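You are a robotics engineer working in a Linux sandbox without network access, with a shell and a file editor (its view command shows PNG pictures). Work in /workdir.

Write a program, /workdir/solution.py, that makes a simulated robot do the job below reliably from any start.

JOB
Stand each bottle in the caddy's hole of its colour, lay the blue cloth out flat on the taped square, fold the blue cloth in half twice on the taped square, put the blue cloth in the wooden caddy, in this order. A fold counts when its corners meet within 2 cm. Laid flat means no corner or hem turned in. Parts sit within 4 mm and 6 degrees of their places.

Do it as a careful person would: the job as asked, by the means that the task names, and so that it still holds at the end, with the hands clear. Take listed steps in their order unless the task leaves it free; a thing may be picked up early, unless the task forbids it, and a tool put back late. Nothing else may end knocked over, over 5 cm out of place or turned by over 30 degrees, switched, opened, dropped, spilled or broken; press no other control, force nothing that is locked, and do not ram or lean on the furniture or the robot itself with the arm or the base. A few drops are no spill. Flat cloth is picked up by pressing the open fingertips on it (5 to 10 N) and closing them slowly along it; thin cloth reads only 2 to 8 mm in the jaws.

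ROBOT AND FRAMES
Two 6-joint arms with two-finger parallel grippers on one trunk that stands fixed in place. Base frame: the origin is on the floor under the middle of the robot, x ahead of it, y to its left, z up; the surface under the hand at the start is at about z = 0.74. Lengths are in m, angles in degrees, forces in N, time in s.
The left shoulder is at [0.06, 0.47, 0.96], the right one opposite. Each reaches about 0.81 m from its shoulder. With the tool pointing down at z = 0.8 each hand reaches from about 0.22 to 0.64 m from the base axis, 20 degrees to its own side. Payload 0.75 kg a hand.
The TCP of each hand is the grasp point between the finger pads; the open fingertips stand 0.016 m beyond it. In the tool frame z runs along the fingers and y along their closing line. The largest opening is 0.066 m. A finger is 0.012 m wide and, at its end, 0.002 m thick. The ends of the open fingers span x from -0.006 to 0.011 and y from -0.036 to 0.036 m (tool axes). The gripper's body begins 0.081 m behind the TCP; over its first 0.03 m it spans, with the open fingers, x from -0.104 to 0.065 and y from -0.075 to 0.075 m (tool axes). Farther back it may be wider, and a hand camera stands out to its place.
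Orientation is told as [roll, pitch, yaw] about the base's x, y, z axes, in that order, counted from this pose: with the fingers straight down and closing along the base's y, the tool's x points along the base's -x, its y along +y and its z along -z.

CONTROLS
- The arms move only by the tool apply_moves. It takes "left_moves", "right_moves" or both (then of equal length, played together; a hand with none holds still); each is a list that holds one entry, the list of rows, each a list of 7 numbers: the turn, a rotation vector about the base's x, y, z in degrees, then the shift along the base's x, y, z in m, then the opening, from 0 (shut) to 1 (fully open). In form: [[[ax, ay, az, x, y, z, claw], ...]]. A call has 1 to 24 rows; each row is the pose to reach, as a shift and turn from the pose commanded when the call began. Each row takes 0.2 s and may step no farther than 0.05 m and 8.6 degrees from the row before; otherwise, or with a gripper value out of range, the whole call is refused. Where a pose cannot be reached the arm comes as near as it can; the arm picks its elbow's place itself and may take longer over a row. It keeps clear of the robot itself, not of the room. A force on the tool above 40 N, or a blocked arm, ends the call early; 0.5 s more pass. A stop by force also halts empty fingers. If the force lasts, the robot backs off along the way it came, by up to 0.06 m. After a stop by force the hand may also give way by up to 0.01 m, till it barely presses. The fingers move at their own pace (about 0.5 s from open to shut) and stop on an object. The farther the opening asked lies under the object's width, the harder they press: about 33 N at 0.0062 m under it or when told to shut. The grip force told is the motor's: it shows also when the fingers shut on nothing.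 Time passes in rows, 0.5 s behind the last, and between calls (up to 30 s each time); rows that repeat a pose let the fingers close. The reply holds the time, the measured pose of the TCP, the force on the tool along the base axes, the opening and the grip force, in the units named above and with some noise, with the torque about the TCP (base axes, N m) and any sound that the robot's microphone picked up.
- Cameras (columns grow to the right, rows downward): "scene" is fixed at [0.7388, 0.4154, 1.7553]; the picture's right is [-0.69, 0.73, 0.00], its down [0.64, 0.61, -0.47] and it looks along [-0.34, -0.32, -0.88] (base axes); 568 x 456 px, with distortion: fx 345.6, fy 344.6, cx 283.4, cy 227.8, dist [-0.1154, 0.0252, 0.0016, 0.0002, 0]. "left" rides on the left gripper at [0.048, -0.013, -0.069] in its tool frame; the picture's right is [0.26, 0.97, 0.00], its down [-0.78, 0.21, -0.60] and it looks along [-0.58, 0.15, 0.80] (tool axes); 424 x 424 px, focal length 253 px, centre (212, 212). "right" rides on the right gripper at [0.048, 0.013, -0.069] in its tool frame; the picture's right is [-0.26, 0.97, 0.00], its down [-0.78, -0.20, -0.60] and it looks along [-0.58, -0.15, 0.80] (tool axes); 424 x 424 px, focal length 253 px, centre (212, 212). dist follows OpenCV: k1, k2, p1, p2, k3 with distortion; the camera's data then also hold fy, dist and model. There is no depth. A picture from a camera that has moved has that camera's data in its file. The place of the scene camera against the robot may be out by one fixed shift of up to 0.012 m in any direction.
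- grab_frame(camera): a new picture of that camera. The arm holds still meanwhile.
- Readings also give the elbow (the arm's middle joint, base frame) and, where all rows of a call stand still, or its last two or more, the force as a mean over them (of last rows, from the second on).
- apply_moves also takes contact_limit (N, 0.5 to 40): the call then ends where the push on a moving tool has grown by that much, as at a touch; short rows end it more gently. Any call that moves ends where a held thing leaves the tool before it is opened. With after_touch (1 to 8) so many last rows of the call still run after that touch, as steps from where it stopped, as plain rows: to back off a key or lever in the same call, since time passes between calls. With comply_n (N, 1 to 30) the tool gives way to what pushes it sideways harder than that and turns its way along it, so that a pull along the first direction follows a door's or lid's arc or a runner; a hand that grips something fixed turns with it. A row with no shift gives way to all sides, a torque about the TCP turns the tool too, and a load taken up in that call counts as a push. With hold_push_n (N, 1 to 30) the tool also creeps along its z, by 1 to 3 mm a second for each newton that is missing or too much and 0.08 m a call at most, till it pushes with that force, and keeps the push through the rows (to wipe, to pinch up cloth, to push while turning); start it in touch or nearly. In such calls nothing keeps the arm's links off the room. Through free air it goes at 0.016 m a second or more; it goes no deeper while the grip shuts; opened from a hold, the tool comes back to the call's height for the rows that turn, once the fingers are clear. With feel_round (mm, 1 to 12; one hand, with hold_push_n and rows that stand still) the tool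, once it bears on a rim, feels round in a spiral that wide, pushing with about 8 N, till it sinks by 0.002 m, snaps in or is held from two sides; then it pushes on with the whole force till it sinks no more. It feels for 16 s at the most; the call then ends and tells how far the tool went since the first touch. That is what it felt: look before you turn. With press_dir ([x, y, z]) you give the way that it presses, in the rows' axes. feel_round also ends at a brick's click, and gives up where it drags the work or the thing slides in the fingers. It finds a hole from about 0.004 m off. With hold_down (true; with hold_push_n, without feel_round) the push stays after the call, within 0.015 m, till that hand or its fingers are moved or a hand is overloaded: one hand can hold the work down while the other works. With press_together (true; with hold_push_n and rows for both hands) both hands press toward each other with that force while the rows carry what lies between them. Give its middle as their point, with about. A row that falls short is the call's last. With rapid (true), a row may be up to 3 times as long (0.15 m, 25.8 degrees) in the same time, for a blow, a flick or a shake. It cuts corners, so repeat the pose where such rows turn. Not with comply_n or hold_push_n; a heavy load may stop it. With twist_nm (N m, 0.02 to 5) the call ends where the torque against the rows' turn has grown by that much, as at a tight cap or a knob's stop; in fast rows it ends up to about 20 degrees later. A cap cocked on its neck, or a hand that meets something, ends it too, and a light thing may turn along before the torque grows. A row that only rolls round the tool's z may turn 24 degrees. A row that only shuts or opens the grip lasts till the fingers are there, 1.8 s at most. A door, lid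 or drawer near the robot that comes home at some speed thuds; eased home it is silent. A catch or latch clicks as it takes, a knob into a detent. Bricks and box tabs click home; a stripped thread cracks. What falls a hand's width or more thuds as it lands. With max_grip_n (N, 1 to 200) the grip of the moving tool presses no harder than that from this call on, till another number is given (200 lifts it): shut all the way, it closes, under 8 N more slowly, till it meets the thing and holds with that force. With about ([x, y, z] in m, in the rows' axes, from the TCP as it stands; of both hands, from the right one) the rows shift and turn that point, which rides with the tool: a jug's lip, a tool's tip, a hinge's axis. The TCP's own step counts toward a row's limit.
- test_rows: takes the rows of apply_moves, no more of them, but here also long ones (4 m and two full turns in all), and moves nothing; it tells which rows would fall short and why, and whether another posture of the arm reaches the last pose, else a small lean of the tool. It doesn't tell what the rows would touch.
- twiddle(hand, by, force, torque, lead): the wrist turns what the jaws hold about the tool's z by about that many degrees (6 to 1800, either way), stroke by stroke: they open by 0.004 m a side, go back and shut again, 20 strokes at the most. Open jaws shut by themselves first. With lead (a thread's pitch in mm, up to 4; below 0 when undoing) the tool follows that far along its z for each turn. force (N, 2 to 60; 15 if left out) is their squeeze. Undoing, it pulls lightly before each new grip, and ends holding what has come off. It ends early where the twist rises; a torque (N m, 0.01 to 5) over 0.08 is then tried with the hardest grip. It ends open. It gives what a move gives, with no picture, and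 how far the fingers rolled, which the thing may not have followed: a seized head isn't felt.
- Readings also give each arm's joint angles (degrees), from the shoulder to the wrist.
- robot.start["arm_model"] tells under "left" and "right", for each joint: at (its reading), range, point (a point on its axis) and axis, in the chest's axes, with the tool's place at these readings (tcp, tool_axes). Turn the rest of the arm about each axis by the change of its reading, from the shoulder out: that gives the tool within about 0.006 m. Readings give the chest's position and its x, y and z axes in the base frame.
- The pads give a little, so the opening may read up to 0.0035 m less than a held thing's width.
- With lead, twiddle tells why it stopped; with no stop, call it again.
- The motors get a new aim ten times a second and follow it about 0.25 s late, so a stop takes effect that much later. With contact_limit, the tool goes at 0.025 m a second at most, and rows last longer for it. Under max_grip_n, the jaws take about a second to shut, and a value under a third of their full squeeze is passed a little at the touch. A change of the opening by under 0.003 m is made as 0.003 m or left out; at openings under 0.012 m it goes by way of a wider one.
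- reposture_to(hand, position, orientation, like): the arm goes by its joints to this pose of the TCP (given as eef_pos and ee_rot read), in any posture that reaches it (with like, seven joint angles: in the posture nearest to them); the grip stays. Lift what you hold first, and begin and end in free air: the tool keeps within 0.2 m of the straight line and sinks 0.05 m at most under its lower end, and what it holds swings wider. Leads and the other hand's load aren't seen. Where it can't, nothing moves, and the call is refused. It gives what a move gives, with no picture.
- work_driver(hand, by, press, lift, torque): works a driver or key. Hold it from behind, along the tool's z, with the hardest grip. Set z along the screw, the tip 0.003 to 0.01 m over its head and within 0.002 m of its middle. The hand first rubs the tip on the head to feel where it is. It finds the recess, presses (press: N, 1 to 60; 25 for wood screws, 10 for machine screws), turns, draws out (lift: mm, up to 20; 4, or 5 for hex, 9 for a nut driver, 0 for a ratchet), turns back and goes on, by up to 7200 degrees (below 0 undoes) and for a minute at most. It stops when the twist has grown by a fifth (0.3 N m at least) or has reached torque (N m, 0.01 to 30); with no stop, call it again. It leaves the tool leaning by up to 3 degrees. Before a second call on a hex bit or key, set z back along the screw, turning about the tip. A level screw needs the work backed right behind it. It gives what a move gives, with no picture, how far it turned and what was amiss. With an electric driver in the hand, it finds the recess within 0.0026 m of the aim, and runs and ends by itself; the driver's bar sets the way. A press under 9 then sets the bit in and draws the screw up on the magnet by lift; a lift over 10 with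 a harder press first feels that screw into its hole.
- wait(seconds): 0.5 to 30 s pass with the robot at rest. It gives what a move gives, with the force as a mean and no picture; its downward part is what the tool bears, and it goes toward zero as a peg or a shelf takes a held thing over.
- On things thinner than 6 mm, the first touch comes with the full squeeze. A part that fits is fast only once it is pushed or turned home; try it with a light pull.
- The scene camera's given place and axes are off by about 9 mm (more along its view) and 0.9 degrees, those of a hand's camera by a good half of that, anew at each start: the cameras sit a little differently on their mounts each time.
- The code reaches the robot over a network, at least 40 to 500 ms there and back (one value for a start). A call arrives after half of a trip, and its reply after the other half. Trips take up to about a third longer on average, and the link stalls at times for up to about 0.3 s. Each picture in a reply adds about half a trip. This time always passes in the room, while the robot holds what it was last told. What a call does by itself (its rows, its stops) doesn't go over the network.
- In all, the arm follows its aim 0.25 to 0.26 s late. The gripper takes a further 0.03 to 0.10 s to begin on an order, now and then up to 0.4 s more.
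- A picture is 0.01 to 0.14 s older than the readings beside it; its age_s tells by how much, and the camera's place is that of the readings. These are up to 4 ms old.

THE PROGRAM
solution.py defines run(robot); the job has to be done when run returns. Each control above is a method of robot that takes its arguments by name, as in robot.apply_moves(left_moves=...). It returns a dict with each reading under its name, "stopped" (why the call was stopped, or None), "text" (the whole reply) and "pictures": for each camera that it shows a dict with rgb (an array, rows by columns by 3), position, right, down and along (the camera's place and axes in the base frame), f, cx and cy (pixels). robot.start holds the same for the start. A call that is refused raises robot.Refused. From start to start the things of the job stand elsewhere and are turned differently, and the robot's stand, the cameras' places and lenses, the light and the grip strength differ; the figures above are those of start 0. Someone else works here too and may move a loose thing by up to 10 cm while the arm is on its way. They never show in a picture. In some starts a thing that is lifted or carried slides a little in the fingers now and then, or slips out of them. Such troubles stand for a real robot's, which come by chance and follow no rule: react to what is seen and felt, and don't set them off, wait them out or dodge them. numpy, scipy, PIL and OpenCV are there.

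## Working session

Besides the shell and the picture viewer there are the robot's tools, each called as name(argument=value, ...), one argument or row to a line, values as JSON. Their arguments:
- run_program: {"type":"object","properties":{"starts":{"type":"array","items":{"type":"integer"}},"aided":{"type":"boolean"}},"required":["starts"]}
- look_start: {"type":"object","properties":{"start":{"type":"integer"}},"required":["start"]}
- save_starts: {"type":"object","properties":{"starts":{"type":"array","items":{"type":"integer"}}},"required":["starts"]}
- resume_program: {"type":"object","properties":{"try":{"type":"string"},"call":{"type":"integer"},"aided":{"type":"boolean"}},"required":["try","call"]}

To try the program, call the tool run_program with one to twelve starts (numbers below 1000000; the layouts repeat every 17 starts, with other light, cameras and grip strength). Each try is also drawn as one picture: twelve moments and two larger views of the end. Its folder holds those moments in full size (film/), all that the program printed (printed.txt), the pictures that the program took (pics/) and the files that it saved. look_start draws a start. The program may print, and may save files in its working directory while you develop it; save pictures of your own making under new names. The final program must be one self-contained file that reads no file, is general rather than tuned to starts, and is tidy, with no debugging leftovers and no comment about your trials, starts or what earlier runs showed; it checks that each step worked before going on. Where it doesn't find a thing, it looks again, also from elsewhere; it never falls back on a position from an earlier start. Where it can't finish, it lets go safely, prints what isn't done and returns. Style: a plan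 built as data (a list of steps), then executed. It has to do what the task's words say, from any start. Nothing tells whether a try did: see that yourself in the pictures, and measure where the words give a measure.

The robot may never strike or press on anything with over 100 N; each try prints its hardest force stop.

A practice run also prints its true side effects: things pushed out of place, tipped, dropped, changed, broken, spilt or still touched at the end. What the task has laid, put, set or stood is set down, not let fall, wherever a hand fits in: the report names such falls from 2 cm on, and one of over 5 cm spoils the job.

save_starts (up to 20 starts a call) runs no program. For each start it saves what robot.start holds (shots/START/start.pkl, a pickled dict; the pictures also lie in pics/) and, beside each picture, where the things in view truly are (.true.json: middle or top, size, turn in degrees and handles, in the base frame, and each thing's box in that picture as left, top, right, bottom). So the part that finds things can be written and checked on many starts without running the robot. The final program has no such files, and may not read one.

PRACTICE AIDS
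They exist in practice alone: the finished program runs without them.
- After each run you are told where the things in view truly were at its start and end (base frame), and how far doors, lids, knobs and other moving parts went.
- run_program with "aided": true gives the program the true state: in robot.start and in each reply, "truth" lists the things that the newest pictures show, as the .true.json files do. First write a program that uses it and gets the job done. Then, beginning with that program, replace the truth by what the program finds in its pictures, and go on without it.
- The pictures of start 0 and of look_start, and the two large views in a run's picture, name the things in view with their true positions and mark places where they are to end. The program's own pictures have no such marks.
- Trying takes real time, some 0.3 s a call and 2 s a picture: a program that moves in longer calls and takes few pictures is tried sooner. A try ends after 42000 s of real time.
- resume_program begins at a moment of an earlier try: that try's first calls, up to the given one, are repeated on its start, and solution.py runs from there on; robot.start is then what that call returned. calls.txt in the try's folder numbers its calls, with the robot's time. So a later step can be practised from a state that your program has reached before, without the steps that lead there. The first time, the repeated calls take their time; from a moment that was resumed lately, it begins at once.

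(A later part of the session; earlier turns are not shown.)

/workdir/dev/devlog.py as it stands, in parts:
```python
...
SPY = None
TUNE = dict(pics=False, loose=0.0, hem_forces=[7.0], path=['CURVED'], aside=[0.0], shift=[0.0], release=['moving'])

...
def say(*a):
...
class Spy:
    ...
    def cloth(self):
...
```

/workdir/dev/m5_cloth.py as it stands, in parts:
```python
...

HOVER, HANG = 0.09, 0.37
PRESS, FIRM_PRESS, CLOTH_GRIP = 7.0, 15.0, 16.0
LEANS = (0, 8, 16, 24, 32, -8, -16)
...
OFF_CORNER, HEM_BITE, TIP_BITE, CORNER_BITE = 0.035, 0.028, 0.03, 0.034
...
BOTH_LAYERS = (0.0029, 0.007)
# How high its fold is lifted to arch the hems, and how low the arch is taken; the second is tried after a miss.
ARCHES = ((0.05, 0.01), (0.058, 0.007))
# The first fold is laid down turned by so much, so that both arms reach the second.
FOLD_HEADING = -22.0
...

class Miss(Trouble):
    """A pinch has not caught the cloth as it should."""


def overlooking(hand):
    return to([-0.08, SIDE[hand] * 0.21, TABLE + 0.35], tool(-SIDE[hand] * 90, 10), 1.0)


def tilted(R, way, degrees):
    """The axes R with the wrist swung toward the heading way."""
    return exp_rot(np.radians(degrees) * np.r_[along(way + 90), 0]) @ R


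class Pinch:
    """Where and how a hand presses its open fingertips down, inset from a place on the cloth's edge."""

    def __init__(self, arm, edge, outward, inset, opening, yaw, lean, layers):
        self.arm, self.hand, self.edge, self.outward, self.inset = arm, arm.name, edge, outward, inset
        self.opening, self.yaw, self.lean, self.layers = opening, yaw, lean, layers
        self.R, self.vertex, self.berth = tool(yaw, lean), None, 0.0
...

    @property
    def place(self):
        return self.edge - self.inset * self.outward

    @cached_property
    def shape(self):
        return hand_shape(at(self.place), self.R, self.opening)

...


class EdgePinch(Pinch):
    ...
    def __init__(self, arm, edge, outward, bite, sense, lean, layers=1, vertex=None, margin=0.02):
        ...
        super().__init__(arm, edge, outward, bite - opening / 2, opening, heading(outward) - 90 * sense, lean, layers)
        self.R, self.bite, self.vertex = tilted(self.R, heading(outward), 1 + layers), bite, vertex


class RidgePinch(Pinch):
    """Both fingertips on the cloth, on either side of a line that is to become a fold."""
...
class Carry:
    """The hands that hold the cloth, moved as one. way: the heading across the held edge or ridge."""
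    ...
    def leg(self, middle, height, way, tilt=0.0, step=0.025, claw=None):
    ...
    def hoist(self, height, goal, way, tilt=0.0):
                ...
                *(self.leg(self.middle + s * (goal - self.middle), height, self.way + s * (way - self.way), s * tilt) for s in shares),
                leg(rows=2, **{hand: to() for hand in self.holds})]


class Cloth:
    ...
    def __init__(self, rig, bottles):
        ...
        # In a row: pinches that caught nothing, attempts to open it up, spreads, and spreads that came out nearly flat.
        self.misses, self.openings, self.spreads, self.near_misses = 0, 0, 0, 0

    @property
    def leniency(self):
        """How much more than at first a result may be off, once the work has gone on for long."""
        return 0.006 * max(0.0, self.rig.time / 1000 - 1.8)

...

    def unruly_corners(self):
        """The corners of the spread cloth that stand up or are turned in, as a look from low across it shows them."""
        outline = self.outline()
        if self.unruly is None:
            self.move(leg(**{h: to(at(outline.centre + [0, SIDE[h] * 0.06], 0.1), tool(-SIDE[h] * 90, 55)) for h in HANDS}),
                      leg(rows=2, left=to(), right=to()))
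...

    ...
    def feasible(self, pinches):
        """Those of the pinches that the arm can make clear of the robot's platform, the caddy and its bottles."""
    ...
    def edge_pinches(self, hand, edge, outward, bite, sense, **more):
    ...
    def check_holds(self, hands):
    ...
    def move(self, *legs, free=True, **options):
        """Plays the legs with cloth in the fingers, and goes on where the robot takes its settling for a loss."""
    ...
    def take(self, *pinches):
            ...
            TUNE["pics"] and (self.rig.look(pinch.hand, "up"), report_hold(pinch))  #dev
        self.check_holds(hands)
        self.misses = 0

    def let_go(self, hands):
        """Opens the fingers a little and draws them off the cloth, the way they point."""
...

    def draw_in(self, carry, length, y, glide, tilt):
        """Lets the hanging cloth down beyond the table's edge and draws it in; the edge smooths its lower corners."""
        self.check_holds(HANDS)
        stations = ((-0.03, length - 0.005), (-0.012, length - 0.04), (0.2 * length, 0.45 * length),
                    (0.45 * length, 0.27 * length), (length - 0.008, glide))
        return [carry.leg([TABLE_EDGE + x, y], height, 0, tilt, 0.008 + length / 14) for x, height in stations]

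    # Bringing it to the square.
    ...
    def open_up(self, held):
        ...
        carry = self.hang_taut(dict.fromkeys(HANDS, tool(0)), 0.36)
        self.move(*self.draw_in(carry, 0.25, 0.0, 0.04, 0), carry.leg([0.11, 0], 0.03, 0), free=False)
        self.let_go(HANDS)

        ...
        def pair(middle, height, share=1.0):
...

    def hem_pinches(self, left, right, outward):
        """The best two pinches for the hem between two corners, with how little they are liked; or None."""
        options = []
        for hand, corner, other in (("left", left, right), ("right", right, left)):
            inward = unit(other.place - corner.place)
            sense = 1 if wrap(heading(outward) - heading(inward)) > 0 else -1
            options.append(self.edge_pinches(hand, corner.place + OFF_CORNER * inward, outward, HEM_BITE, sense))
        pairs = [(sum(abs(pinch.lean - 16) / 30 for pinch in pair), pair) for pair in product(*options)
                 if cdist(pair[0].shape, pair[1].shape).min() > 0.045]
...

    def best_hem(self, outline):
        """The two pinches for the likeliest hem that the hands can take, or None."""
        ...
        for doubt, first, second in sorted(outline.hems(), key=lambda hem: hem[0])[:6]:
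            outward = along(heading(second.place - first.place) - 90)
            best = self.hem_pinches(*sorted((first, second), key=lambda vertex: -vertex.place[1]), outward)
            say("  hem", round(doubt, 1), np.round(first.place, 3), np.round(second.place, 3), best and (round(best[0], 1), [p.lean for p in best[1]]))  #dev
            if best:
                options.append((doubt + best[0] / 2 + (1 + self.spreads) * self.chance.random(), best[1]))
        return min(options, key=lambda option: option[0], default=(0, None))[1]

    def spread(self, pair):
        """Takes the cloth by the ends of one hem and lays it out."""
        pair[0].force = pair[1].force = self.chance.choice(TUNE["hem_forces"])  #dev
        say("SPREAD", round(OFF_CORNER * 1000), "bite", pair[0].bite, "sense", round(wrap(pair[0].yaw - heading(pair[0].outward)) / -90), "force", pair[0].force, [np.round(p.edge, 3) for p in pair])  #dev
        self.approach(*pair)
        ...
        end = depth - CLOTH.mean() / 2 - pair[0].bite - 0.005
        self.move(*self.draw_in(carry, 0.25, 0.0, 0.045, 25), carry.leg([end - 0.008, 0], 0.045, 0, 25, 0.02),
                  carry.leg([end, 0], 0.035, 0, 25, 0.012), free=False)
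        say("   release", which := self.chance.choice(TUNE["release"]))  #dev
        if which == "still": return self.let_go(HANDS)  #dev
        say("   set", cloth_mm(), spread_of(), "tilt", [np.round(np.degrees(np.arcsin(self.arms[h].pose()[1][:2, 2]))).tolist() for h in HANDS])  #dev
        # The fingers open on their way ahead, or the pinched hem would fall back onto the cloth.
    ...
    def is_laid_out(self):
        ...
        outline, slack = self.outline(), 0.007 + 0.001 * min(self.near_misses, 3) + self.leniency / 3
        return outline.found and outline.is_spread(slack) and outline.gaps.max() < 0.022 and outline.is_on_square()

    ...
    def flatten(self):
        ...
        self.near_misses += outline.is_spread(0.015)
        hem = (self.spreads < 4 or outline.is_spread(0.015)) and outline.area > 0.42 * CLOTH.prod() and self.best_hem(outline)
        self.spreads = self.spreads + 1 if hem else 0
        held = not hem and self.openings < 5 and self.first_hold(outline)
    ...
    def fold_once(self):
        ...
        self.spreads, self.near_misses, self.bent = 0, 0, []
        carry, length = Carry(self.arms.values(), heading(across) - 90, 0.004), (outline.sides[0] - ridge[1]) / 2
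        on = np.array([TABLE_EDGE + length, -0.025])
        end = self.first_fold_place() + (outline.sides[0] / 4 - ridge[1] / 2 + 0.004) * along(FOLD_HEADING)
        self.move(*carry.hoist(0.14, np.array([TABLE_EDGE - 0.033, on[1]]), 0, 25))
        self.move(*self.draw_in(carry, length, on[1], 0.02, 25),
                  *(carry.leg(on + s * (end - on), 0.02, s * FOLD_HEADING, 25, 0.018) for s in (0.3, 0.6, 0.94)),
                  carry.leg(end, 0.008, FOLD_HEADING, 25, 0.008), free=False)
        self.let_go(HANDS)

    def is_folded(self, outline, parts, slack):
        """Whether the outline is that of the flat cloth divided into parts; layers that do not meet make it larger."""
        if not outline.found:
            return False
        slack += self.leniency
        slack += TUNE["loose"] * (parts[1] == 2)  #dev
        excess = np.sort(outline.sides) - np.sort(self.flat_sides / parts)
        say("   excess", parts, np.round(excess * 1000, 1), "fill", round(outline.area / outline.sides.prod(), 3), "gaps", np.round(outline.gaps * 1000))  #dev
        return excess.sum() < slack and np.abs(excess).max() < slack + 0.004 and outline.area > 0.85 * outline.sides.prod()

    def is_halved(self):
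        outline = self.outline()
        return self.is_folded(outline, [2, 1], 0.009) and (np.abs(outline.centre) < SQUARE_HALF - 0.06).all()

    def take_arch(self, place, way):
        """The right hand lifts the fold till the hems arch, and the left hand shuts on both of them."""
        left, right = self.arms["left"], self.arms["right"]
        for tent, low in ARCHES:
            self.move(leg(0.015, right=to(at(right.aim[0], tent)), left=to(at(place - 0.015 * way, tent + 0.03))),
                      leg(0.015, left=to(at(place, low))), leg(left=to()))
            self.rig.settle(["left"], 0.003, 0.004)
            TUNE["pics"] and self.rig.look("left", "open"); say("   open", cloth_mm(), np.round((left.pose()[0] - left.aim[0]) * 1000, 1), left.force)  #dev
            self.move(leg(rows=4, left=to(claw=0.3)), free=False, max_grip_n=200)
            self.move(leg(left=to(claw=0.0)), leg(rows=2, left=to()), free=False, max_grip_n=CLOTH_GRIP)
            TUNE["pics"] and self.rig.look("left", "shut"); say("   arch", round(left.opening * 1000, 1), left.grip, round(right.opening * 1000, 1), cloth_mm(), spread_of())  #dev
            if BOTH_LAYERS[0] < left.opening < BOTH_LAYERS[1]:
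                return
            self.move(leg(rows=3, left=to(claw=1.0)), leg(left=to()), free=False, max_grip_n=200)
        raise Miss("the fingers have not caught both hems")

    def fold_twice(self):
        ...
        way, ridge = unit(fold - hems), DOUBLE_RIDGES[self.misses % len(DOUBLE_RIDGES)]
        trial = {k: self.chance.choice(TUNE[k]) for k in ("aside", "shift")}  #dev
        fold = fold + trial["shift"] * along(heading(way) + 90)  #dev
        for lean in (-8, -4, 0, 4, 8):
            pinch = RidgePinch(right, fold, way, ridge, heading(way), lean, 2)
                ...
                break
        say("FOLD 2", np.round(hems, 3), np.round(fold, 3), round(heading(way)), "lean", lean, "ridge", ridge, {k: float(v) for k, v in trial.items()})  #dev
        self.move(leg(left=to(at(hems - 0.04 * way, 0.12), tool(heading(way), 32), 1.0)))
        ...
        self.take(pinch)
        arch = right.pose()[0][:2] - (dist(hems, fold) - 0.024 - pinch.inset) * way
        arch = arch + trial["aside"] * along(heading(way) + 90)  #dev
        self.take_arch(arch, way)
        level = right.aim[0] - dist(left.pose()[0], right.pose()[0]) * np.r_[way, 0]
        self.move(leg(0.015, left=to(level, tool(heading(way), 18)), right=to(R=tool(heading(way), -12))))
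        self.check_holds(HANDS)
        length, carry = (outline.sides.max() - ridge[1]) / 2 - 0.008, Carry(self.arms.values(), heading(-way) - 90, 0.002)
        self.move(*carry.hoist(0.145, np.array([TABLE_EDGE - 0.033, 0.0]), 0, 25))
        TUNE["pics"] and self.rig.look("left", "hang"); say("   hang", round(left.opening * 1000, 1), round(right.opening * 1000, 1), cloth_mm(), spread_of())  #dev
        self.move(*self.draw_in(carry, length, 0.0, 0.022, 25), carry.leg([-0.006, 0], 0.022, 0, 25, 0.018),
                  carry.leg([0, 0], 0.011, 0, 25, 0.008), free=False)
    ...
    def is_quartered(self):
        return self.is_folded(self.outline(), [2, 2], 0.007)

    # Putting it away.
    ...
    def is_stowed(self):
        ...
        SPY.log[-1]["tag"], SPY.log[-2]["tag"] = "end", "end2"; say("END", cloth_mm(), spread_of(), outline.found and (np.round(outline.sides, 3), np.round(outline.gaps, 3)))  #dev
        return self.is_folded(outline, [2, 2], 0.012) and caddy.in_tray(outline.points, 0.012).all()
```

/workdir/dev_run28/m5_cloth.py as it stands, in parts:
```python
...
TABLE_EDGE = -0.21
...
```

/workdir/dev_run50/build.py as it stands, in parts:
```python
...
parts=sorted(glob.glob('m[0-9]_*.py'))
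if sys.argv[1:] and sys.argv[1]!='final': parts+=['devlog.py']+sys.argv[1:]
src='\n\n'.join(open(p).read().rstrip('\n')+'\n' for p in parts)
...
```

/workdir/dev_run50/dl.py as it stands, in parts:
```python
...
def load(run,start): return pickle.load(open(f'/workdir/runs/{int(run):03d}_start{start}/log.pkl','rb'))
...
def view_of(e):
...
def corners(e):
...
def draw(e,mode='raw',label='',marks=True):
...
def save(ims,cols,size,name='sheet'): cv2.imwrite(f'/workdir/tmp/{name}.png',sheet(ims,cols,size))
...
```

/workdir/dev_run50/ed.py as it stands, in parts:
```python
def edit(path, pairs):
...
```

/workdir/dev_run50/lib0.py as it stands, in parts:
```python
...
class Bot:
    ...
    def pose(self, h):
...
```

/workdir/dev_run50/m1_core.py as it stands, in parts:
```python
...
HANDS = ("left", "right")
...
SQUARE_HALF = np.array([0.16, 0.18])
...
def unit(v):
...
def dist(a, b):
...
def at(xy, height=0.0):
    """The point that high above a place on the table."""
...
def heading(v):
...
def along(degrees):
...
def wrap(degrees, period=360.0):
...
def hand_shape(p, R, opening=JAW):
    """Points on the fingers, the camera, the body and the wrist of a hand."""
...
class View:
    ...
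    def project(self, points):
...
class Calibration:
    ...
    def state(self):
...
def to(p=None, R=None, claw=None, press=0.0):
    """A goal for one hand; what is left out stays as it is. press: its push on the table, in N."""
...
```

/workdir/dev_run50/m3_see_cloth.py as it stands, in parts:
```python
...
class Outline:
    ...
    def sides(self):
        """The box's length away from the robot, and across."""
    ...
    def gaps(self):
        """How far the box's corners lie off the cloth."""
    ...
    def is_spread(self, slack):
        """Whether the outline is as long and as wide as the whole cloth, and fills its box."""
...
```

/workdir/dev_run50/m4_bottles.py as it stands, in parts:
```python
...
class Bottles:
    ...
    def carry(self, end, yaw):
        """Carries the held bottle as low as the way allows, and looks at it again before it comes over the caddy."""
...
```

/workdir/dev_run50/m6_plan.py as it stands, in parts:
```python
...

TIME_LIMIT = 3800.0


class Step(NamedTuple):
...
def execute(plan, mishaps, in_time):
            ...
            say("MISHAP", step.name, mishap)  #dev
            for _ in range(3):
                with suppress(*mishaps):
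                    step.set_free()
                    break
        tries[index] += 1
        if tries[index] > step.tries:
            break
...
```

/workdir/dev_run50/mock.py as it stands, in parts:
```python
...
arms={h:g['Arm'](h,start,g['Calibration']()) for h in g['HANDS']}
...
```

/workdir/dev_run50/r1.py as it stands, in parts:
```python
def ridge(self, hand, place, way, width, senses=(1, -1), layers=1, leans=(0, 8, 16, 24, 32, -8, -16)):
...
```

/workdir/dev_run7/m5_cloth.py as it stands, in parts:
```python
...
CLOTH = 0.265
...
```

```bash
cd /workdir/dev; grep -n "def hand_shape" -B8 -A22 m1_core.py; cat > t114.py <<'EOF'
from dl import *
L=load(51,103); i=next(i for i,e in enumerate(L) if e['tag']=='open' and e['n']>250)
ims=[draw(L[i],'raw'),draw(L[i+1],'raw'),draw(L[i+2],'raw')]
e=L[i]; v=view_of(e); p,R,op=e['hands']['right']; S=hand_shape(p,R,op)
for q in v.project(S): cv2.circle(ims[0],tuple(int(x) for x in np.clip(q,-999,999)),1,(0,255,255),1)
save(ims,3,660)
EOF
python3 t114.py
```

```text
102-
103-
104-def swing_and_yaw(R):
105-    """A hand's axes as a tilt (a rotation vector) of the upright hand with some heading."""
106-    swing = swing_from(-UP, R[:, 2])
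107-    return swing, heading(exp_rot(-swing) @ R[:, 1]) - 90
108-
109-
110:def hand_shape(p, R, opening=JAW):
111-    """Points on the fingers, the camera, the body and the wrist of a hand."""
112-    fingers = [(x * (0.0085 + 0.15 * h), y * (opening / 2 + thick), h) for h in np.arange(0, 0.09, 0.02)
113-               for x in (-1, 1) for y in (-1, 1) for thick in (0, 0.003 + 0.5 * h)]
114-    camera = product((0.03, 0.05, 0.07), (-0.03, 0, 0.03), (0.068,))
115-    body = product(np.linspace(-0.108, 0.061, 7), np.linspace(-0.075, 0.075, 7), (0.097, 0.127))
116-    wrist = product((-0.05, 0, 0.05), (-0.05, 0, 0.05), (0.16, 0.19, 0.22, 0.25))
117-    return p + (np.array([*fingers, *camera, *body, *wrist]) * [1, 1, -1]) @ R.T
118-
119-
120-# ---------------------------------------------------------------- cameras
121-
122-class View:
123-    """A picture with its camera's place p and axes R."""
124-
125-    def __init__(self, picture):
126-        self.rgb = np.ascontiguousarray(picture["rgb"][..., :3])
127-        self.p = np.array(picture["position"], float)
128-        axes = np.array([picture["right"], picture["down"], picture["along"]], float)
129-        self.R = Rotation.from_matrix(axes.T).as_matrix()
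130-        self.focal = np.array([picture["f"], picture.get("fy", picture["f"])], float)
131-        self.centre = np.array([picture["cx"], picture["cy"]], float) - 0.5
132-        self.lens = None if picture.get("dist") is None else np.array(picture["dist"], float)
```

View /workdir/tmp/sheet.png

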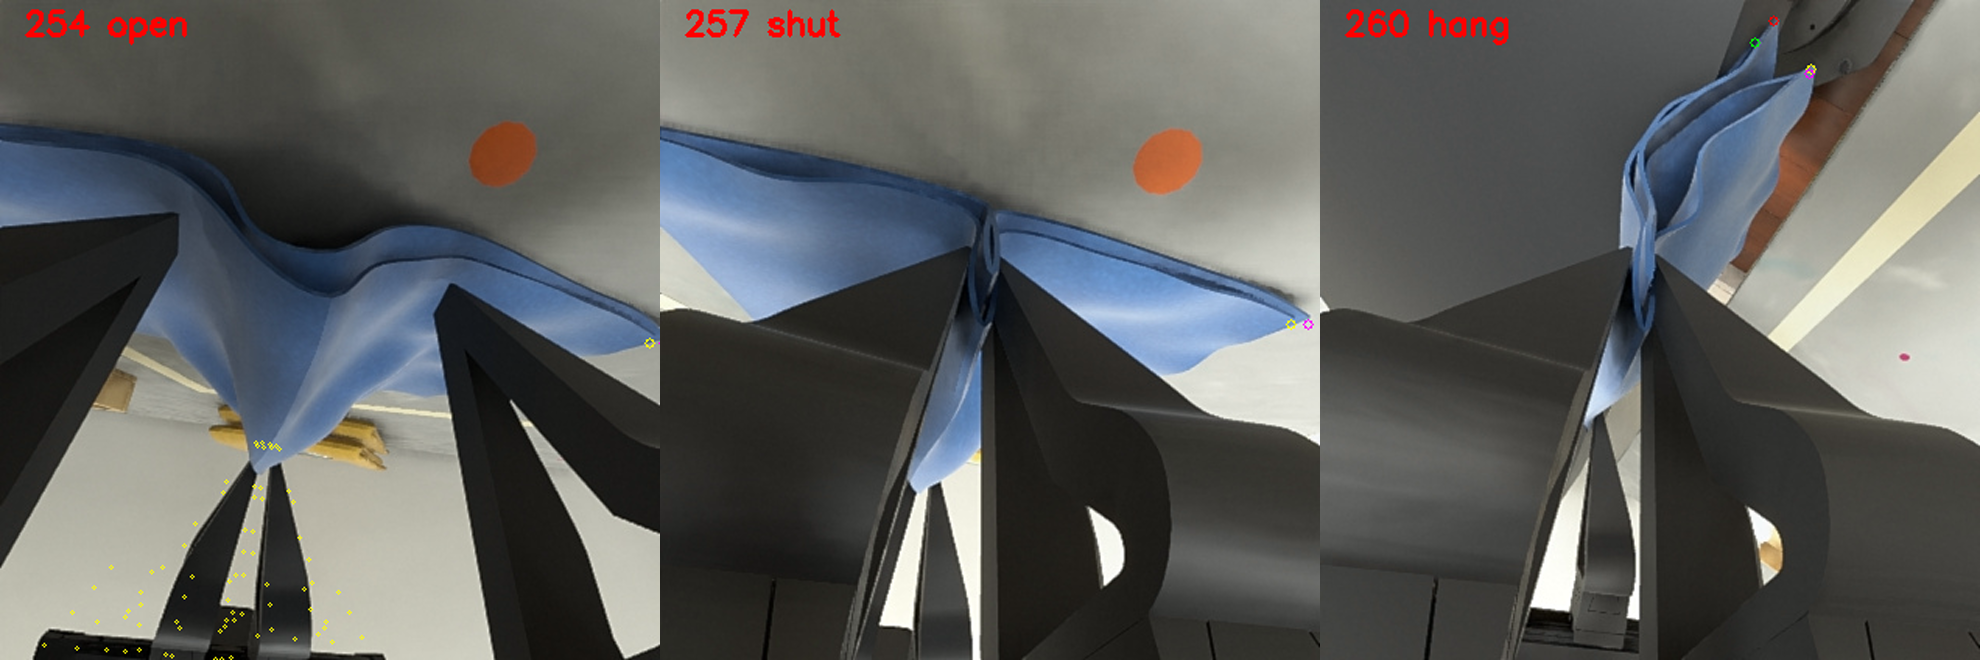

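```bash
cd /workdir/dev; mkdir -p ../dev_run54; cp m*.py devlog.py e17.py ../dev_run54/; cat > /tmp/e.py <<'EOF'
from ed import edit
edit('m5_cloth.py',[
('''# How high its fold is lifted to arch the hems, and how low the arch is taken; the second is tried after a miss.
ARCHES = ((0.05, 0.01), (0.058, 0.007))
''','''UPPER_RIDGES = ((0.024, 0.039), (0.02, 0.032))
# How far its fold is drawn ahead as it is lifted, so that the hems arch; the second is tried after a miss.
ARCH_DRAWS = (0.015, 0.04)
# The ways over the table's edge for the whole and for the folded cloth: how far in from that edge, and how high.
LONG_DRAW = ((-0.03, 0.245), (-0.012, 0.21), (0.05, 0.112), (0.112, 0.068), (0.242, 0.043))
SHORT_DRAW = ((-0.03, 0.085), (-0.023, 0.037), (0.02, 0.034), (0.047, 0.028), (0.098, 0.021))
'''),
('''class Miss(Trouble):
    """A pinch has not caught the cloth as it should."""
''','''class Miss(Trouble):
    """A pinch has not caught the cloth as it should."""


class Folded(NamedTuple):
    """The outline of a well folded cloth. Layers that do not meet make it larger and less square."""

    parts: tuple
    excess: float
    gap: float
    fill: float


HALVED = Folded((2, 1), 0.0038, 0.012, 0.95)
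QUARTERED = Folded((2, 2), 0.0085, 0.0108, 0.942)
STOWED = Folded((2, 2), 0.007, 0.017, 0.936)
'''),
('''    @cached_property
    def shape(self):''','''    @property
    def bite(self):
        return self.inset + self.opening / 2

    @cached_property
    def shape(self):'''),
("self.R, self.bite, self.vertex = tilted(self.R, heading(outward), 1 + layers), bite, vertex","self.R, self.vertex = tilted(self.R, heading(outward), 1 + layers), vertex"),
('''        self.misses, self.openings, self.spreads, self.near_misses = 0, 0, 0, 0
''','''        self.misses, self.openings, self.spreads, self.near_misses = 0, 0, 0, 0
        # While the cloth lies halved: the pinches not yet tried for unfolding it by its upper layer.
        self.upper_ridges = []
'''),
('''        """How much more than at first a result may be off, once the work has gone on for long."""
        return 0.006 * max(0.0, self.rig.time / 1000 - 1.8)''','''        """How much more than at first a result may be off, once the time is running out."""
        return 0.006 * max(0.0, 1 - (TIME_LIMIT - self.rig.time) / 1000)'''),
('''    def unruly_corners(self):
        """The corners of the spread cloth that stand up or are turned in, as a look from low across it shows them."""
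        outline = self.outline()
        if self.unruly is None:
''','''    def unruly_corners(self):
        """The corners of the spread cloth that stand up or are turned in, as a look from low across it shows them."""
        outline = self.outline()
        if self.unruly is None:
'''),
('''        self.check_holds(hands)
        self.misses = 0
''','''        self.check_holds(hands)
        self.misses, self.upper_ridges = 0, []
'''),
('''    def draw_in(self, carry, length, y, glide, tilt):
        """Lets the hanging cloth down beyond the table's edge and draws it in; the edge smooths its lower corners."""
        self.check_holds(HANDS)
        stations = ((-0.03, length - 0.005), (-0.012, length - 0.04), (0.2 * length, 0.45 * length),
                    (0.45 * length, 0.27 * length), (length - 0.008, glide))
        return [carry.leg([TABLE_EDGE + x, y], height, 0, tilt, 0.008 + length / 14) for x, height in stations]
''','''    def draw_in(self, carry, stations, y, tilt):
        """Lets the hanging cloth down beyond the table's edge and draws it in; the edge smooths its lower corners."""
        self.check_holds(HANDS)
        return [carry.leg([TABLE_EDGE + x, y], height, 0, tilt, 0.008 + stations[-1][0] / 14) for x, height in stations]
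'''),
("self.move(*self.draw_in(carry, 0.25, 0.0, 0.04, 0), carry.leg","self.move(*self.draw_in(carry, LONG_DRAW, 0.0, 0), carry.leg"),
('''    def hem_pinches(self, left, right, outward):
        """The best two pinches for the hem between two corners, with how little they are liked; or None."""
        options = []
        for hand, corner, other in (("left", left, right), ("right", right, left)):
            inward = unit(other.place - corner.place)
            sense = 1 if wrap(heading(outward) - heading(inward)) > 0 else -1
            options.append(self.edge_pinches(hand, corner.place + OFF_CORNER * inward, outward, HEM_BITE, sense))
''','''    def hem_pinches(self, first, second, ridge=None):
        """The best two pinches for the hem that runs anticlockwise between two corners, with how little they are liked.

        None if there are none. With a ridge they take only the upper one of two layers."""
        outward, options = along(heading(second - first) - 90), []
        for hand, (corner, other) in zip(HANDS, sorted(permutations((first, second)), key=lambda ends: -ends[0][1])):
            inward = unit(other - corner)
            edge, sense = corner + OFF_CORNER * inward, 1 if wrap(heading(outward) - heading(inward)) > 0 else -1
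            if ridge:
                options.append(self.feasible(RidgePinch(self.arms[hand], edge, outward, ridge, heading(inward), lean) for lean in LEANS))
            else:
                options.append(self.edge_pinches(hand, edge, outward, HEM_BITE, sense))
'''),
('''            outward = along(heading(second.place - first.place) - 90)
            best = self.hem_pinches(*sorted((first, second), key=lambda vertex: -vertex.place[1]), outward)
''','''            best = self.hem_pinches(first.place, second.place)
'''),
('''                options.append((doubt + best[0] / 2 + (1 + self.spreads) * self.chance.random(), best[1]))
        return min(options, key=lambda option: option[0], default=(0, None))[1]
''','''                # Laid out by its far hem once more, the cloth would come to lie just as it does.
                same = self.spreads > 0 and best[1][0].outward[0] > 0.7
                options.append((doubt + best[0] / 2 + 3 * same + (1 + self.spreads) * self.chance.random(), best[1]))
        return min(options, key=lambda option: option[0], default=(0, None))[1]

    def upper_hem(self, outline):
        """The two pinches for the upper hem of the halved cloth, or None."""
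        if not self.upper_ridges:
            return None
        ends = [outline.points[np.argmax(outline.points @ along(FOLD_HEADING + turn))] for turn in (135, -135)]
        best = self.hem_pinches(*ends, self.upper_ridges.pop())
        say("UNFOLD", np.round(ends, 3).tolist(), best and [p.lean for p in best[1]])  #dev
        if not best:
            return None
        for pinch in best[1]:
            pinch.catch = (0.0, 0.0034)
        return best[1]
'''),
('''        pair[0].force = pair[1].force = self.chance.choice(TUNE["hem_forces"])  #dev
''',''),
('''        self.move(*self.draw_in(carry, 0.25, 0.0, 0.045, 25), carry.leg([end - 0.008, 0], 0.045, 0, 25, 0.02),
                  carry.leg([end, 0], 0.035, 0, 25, 0.012), free=False)
        say("   release", which := self.chance.choice(TUNE["release"]))  #dev
        if which == "still": return self.let_go(HANDS)  #dev
''','''        self.move(*self.draw_in(carry, LONG_DRAW, 0.0, 25), carry.leg([end - 0.008, 0], 0.045, 0, 25, 0.02),
                  carry.leg([end, 0], 0.035, 0, 25, 0.012), free=False)
'''),
("outline.gaps.max() < 0.022 and","outline.gaps.max() < 0.027 and"),
('''        hem = (self.spreads < 4 or outline.is_spread(0.015)) and outline.area > 0.42 * CLOTH.prod() and self.best_hem(outline)
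''','''        promising = (self.spreads < 4 or outline.is_spread(0.015)) and outline.area > 0.42 * CLOTH.prod()
        hem = self.upper_hem(outline) or promising and self.best_hem(outline)
'''),
('''        carry, length = Carry(self.arms.values(), heading(across) - 90, 0.004), (outline.sides[0] - ridge[1]) / 2
        on = np.array([TABLE_EDGE + length, -0.025])
''','''        carry, on = Carry(self.arms.values(), heading(across) - 90, 0.004), np.array([TABLE_EDGE + 0.11, -0.025])
'''),
("        self.move(*self.draw_in(carry, length, on[1], 0.02, 25),\n","        self.move(*self.draw_in(carry, SHORT_DRAW, on[1], 25),\n"),
('''                  carry.leg(end, 0.008, FOLD_HEADING, 25, 0.008), free=False)
        self.let_go(HANDS)

    def is_folded(self, outline, parts, slack):
        """Whether the outline is that of the flat cloth divided into parts; layers that do not meet make it larger."""
        if not outline.found:
            return False
        slack += self.leniency
        slack += TUNE["loose"] * (parts[1] == 2)  #dev
        excess = np.sort(outline.sides) - np.sort(self.flat_sides / parts)
        say("   excess", parts, np.round(excess * 1000, 1), "fill", round(outline.area / outline.sides.prod(), 3), "gaps", np.round(outline.gaps * 1000))  #dev
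        return excess.sum() < slack and np.abs(excess).max() < slack + 0.004 and outline.area > 0.85 * outline.sides.prod()

    def is_halved(self):
        outline = self.outline()
        return self.is_folded(outline, [2, 1], 0.009) and (np.abs(outline.centre) < SQUARE_HALF - 0.06).all()
''','''                  carry.leg(end, 0.008, FOLD_HEADING, 25, 0.008), free=False)
        self.let_go(HANDS)
        self.upper_ridges = list(UPPER_RIDGES)

    def is_folded(self, outline, state):
        if not outline.found:
            return False
        excess = np.sort(outline.sides) - np.sort(self.flat_sides / state.parts)
        np.abs(excess).max() < 0.03 and say("   excess", state.parts, np.round(excess * 1000, 1), "fill", round(outline.area / outline.sides.prod(), 3), "gaps", np.round(outline.gaps * 1000, 1))  #dev
        return (np.abs(excess).max() < state.excess + self.leniency and outline.gaps.max() < state.gap + self.leniency
                and outline.area > (state.fill - 4 * self.leniency) * outline.sides.prod())

    def is_halved(self):
        outline = self.outline()
        return self.is_folded(outline, HALVED) and (np.abs(outline.centre) < SQUARE_HALF - 0.06).all()
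'''),
('''        for tent, low in ARCHES:
            self.move(leg(0.015, right=to(at(right.aim[0], tent)), left=to(at(place - 0.015 * way, tent + 0.03))),
                      leg(0.015, left=to(at(place, low))), leg(left=to()))
''','''        fold = right.aim[0][:2]
        ARCH_DRAWS = (self.chance.choice(TUNE["draw"]), 0.04); say("   draw", ARCH_DRAWS[0])  #dev
        for draw in ARCH_DRAWS:
            self.move(leg(0.015, right=to(at(fold + draw * way, 0.05)), left=to(at(place + (draw - 0.015) * way, 0.08))),
                      leg(0.015, left=to(at(place + draw * way, 0.01))), leg(left=to()))
'''),
('''            self.move(leg(left=to(claw=0.0)), leg(rows=2, left=to()), free=False, max_grip_n=CLOTH_GRIP)
''','''            for _ in range(3):
                self.move(leg(left=to(claw=0.0)), leg(rows=2, left=to()), free=False, max_grip_n=CLOTH_GRIP)
                if left.opening < BOTH_LAYERS[1]:
                    break
                say("   reshut", left.opening)  #dev
'''),
('''            if BOTH_LAYERS[0] < left.opening < BOTH_LAYERS[1]:
                return
            self.move(leg(rows=3, left=to(claw=1.0)), leg(left=to()), free=False, max_grip_n=200)
''','''            if left.opening > BOTH_LAYERS[0]:
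                return
            self.move(leg(rows=3, left=to(claw=1.0)), leg(left=to()), free=False, max_grip_n=200)
        self.upper_ridges = list(UPPER_RIDGES)
'''),
('''        trial = {k: self.chance.choice(TUNE[k]) for k in ("aside", "shift")}  #dev
        fold = fold + trial["shift"] * along(heading(way) + 90)  #dev
''',''),
('''"ridge", ridge, {k: float(v) for k, v in trial.items()})  #dev''','''"ridge", ridge, {})  #dev'''),
('''        arch = right.pose()[0][:2] - (dist(hems, fold) - 0.024 - pinch.inset) * way
        arch = arch + trial["aside"] * along(heading(way) + 90)  #dev
        self.take_arch(arch, way)
''','''        self.take_arch(right.pose()[0][:2] - (dist(hems, fold) - 0.024 - pinch.inset) * way, way)
'''),
('''        length, carry = (outline.sides.max() - ridge[1]) / 2 - 0.008, Carry(self.arms.values(), heading(-way) - 90, 0.002)
''','''        carry = Carry(self.arms.values(), heading(-way) - 90, 0.002)
'''),
("self.move(*self.draw_in(carry, length, 0.0, 0.022, 25), carry.leg([-0.006","self.move(*self.draw_in(carry, SHORT_DRAW, 0.0, 25), carry.leg([-0.006"),
('''        return self.is_folded(self.outline(), [2, 2], 0.007)
''','''        self.is_folded(self.outline(), Folded((2, 2), 0.014, 0.02, 0.9)) and self.unruly_corners()  #dev
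        return self.is_folded(self.outline(), QUARTERED)
'''),
("return self.is_folded(outline, [2, 2], 0.012) and","return self.is_folded(outline, STOWED) and"),
('''                leg(rows=2, **{hand: to() for hand in self.holds})]''','''                leg(rows=4, **{hand: to() for hand in self.holds})]'''),
])
edit('m6_plan.py',[('''TIME_LIMIT = 3800.0

''','')])
edit('m5_cloth.py',[('''HOVER, HANG = 0.09, 0.37
''','''TIME_LIMIT = 3800.0
HOVER, HANG = 0.09, 0.37
''')])
edit('devlog.py',[("TUNE = dict(pics=False, loose=0.0, hem_forces=[7.0], path=['CURVED'], aside=[0.0], shift=[0.0], release=['moving'])","TUNE = dict(pics=False, path=['CURVED'], draw=[0.015])")])
EOF
cp /tmp/e.py _e.py; python3 _e.py; rm _e.py; head -12 m6_plan.py; cat mock.py
```

```text
# ---------------------------------------------------------------- the plan


class Step(NamedTuple):
    """One part of the job. act is repeated till is_done sees its result; set_free tidies up after a mishap."""

    name: str
    is_done: Callable
    act: Callable
    set_free: Callable
    tries: int
    # Whether the step can only begin on what the one before it has left.
"""dry run of solution.py on a kinematic stand-in with drawn pictures: catches exceptions, refused rows and unreachable poses"""
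import sys,pickle,os,inspect
import numpy as np, cv2
os.chdir('/workdir/tmp')
g={}; exec(compile(open('/workdir/solution.py').read(),'solution.py','exec'),g)
from scipy.spatial.transform import Rotation as Ro
start=pickle.load(open('/workdir/runs/006_start0/calls.pkl','rb'))['start']
arms={h:g['Arm'](h,start,g['Calibration']()) for h in g['HANDS']}
O=np.array([0.432,0]); at=g['at']; CIRC=g['COMPASS']
COL=dict(white=(200,200,200),violet=(90,40,130),teal=(20,140,140),black=(30,30,30))
s=0.1345
SHAPES=dict(heap=[(.12,.25),(.22,.24),(.25,.36),(.13,.38)],mid=[(-.06,-.05),(.05,-.07),(.09,.06),(-.03,.08)],kite=[(.11,.17),(-.1,.0),(-.125,-.08),(-.04,-.1)],
  fold=[(.1,.156),(-.125,.016),(.015,-.21),(.1,-.156)],skew=[(-.15,-.12),(.11,-.16),(.15,.1),(-.11,.14)],flat=[(-s-.01,-s),(s-.01,-s),(s-.01,s),(-s-.01,s)],half=[(-s-.01,-s),(-.01,-s),(-.01,s),(-s-.01,s)],quarter=[(-s-.01,-s),(-.01,-s),(-.01,0),(-s-.01,0)],
  curl=[(-s-.01,-s+.025),(-s+.015,-s),(s-.01,-s),(s-.01,s),(-s-.01,s)],tray=[(-.02,-.415),(.11,-.415),(.11,-.285),(-.02,-.285)])
def rect(c,t,w,l): return [tuple(np.array(c)+a*w/2*g['along'](-t)+b*l/2*g['along'](90-t)) for a,b in ((-1,-1),(1,-1),(1,1),(-1,1))]
SHAPES.update(halfP=rect((-.015,.02),60,.13,.27),halfQ=rect((-.055,-.022),22,.13,.27),quarter=rect((-.05,0),0,.138,.13))
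class Mock:
    class Refused(Exception): pass
    def __init__(s):
        s.start=start; s.t=0; s.cmd={h:a.told for h,a in arms.items()}; s.claw={h:1 for h in arms}; s.k=0; s.turned=False; s.held=None; s.shape='heap'; s.low=dict.fromkeys(arms,0); s.f=dict.fromkeys(arms,0)
        s.b={x['name'].split()[0]:np.r_[np.array(x['centre'][:2])-O,0] for x in start['truth'] if 'bottle' in x['name']}
    def tips(s,h): p,R=arms[h].forward(arms[h].q)[:2]; return p+R@g['TIP']-[*O,0.74]
    def reply(s,text=''):
        r=dict(t=round(s.t,1),stopped=None,text=text)
        for h,a in arms.items():
            p,R=a.forward(a.q)[:2]
            r.update({h+'_eef_pos':p,h+'_ee_rot':Ro.from_matrix(R@g['POINTING_DOWN']).as_euler('xyz',degrees=True),h+'_joint angles':np.insert(a.q,2,0),h+'_opening':max(0.033 if s.held and h=='right' else 0.0035,s.claw[h]*0.066),h+'_force':[0,0,s.f[h]],h+'_torque':[0,0,0],h+'_grip_force':10*(s.claw[h]<0.3)})
        return r
    def apply_moves(s,**k):
        text=''; stack=[f.function for f in inspect.stack(0)]
        for h,a in arms.items():
            if h+'_moves' not in k: continue
            rows=np.array(k[h+'_moves'][0]); assert len(rows)<=24; p0,R0=s.cmd[h]; p1,R1=p0,R0; n=len(rows)
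            for row in rows:
                p,R=p0+row[3:6],g['exp_rot'](np.radians(row[:3]))@R0
                f=3 if k.get('rapid') else 1
                assert g['dist'](p,p1)<=0.05*f and g['turn_between'](R,R1)<=8.6*f; p1,R1=p,R
                last=a.q; q,m=a.inverse(p,R,a.q+g['SAG']+g['FRICTION']*np.sign(0)); q=q-g['SAG']; FR=np.array([.2,1.0,.55,.15,.3,.25]); a.q=np.clip(a.q,q-FR,q+FR)
                if m>0.003: text=f'{h} out of reach {p} {q.round()}'
                if np.abs(a.q-last).max()>30*f: text=f'{h} jump {last.round()} {q.round()}'
                z=s.tips(h)[2]; s.f[h]=0
                if z<0:
                    pp,RR=a.forward(a.q)[:2]; a.q=a.inverse(pp-[0,0,z],RR,a.q)[0]; s.f[h]=3-400*z
                if h=='right':
                    t=s.tips(h)
                    if s.held and row[6]>0.6: s.b[s.held][2]=0.005; s.held=None
                    if s.held: s.b[s.held]=t-[0,0,0.046]
                    elif row[6]<0.3: s.held=next((c for c,b in s.b.items() if np.hypot(*(b-t)[:2])<0.01 and t[2]<0.07),None)
            s.cmd[h]=p,R; s.claw[h]=row[6]
        if 'trail' in stack: s.shape='kite'
        if ('release' in stack or 'let_go' in stack) and 'stand_next' not in stack:
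            for fn,shape in (('fetch','mid'),('open_up','fold'),('spread','curl' if s.shape=='fold' or s.shape=='curl' and not s.turned else 'flat'),('fold_once','halfQ'),('fold_twice','quarter'),('stow','tray')):
                if fn in stack: s.shape=shape
        if 'approach' in stack: s.turned=s.shape in ('curl','flat')
        s.t+=0.2*n+0.7; return s.reply(text)
    def wait(s,seconds): s.t+=seconds; return s.reply()
    def grab_frame(s,camera):
        s.k+=1; s.t+=0.4; pic=dict(start['pictures'][camera])
        if camera!='scene':
            a=arms[camera]; p,R=a.forward(a.q)[:2]; Rc=R@a.mount[1]
            pic.update(position=p+R@a.mount[0],right=Rc[:,0],down=Rc[:,1],along=Rc[:,2])
        v=g['View'](pic); H,W=v.rgb.shape[:2]; P=v.hit(np.stack(np.meshgrid(np.arange(W*1.),np.arange(H*1.)),-1))
        im=np.full((H,W,3),120,np.uint8); x,y=np.abs(P[...,0]-0.432),np.abs(P[...,1])
        im[(x<.17)&(y<.19)&((x>.15)|(y>.17))]=(220,215,170)
        def fill(pts,col):
            pts=np.array(pts,float).reshape(-1,3)+[*O,0]
            if ((pts-v.p)@v.R[:,2]).min()>0.01: cv2.fillConvexPoly(im,cv2.convexHull((np.clip(v.project(pts),-3000,3000)*16).astype(np.int32)),col,cv2.LINE_AA,4)
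        Q=v.hit(np.stack(np.meshgrid(np.arange(W*1.),np.arange(H*1.)),-1),0.032); im[(np.abs(Q[...,0]-0.447)<.118)&(np.abs(Q[...,1]+.35)<.118)]=(200,160,100)
        for k,c in enumerate(('black','teal','violet','white')): fill(at([-0.0675,-0.35+(k-1.5)*0.0557]+0.0235*CIRC,0.032),COL[c]); fill(at([-0.0675,-0.35+(k-1.5)*0.0557]+0.019*CIRC,0.032),(70,60,50))
        m=np.zeros((H,W),np.uint8); sh=np.array(SHAPES[s.shape])+O; ins=np.ones((H,W),bool)
        for a_,b_ in zip(sh,np.roll(sh,-1,0)): ins&=((b_-a_)[0]*(P[...,1]-a_[1])-(b_-a_)[1]*(P[...,0]-a_[0]))>0
        im[ins]=(45,80,125)
        for c,b in sorted(s.b.items(),key=lambda e:-np.linalg.norm(e[1][:2]+O-v.p[:2])):
            fill([at(b[:2]+0.017*CIRC,z) for z in (b[2] if not (0.002<b[2]<0.032 and abs(b[0]+0.0675)<0.004) else 0.032,b[2]+0.066)],COL[c]); fill([at(b[:2]+0.0105*CIRC,b[2]+z) for z in (0.077,0.089)],(245,245,245)); fill([at(b[:2]+r*CIRC,b[2]+z) for r,z in ((0.004,0.09),(0.002,0.108))],(205,205,205))
        pic['rgb']=im
        sh=np.array(SHAPES[s.shape])+O
        if s.shape=='halfQ': sh=sh[[0,0,3,3]][[0,1,2,3]]
        truth=[x if x['name']!='blue cloth' else dict(x,own_corners=at(sh).tolist()) for x in start['truth']]
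        return dict(pictures={camera:pic},truth=truth,text='')
g['run'](Mock())
```

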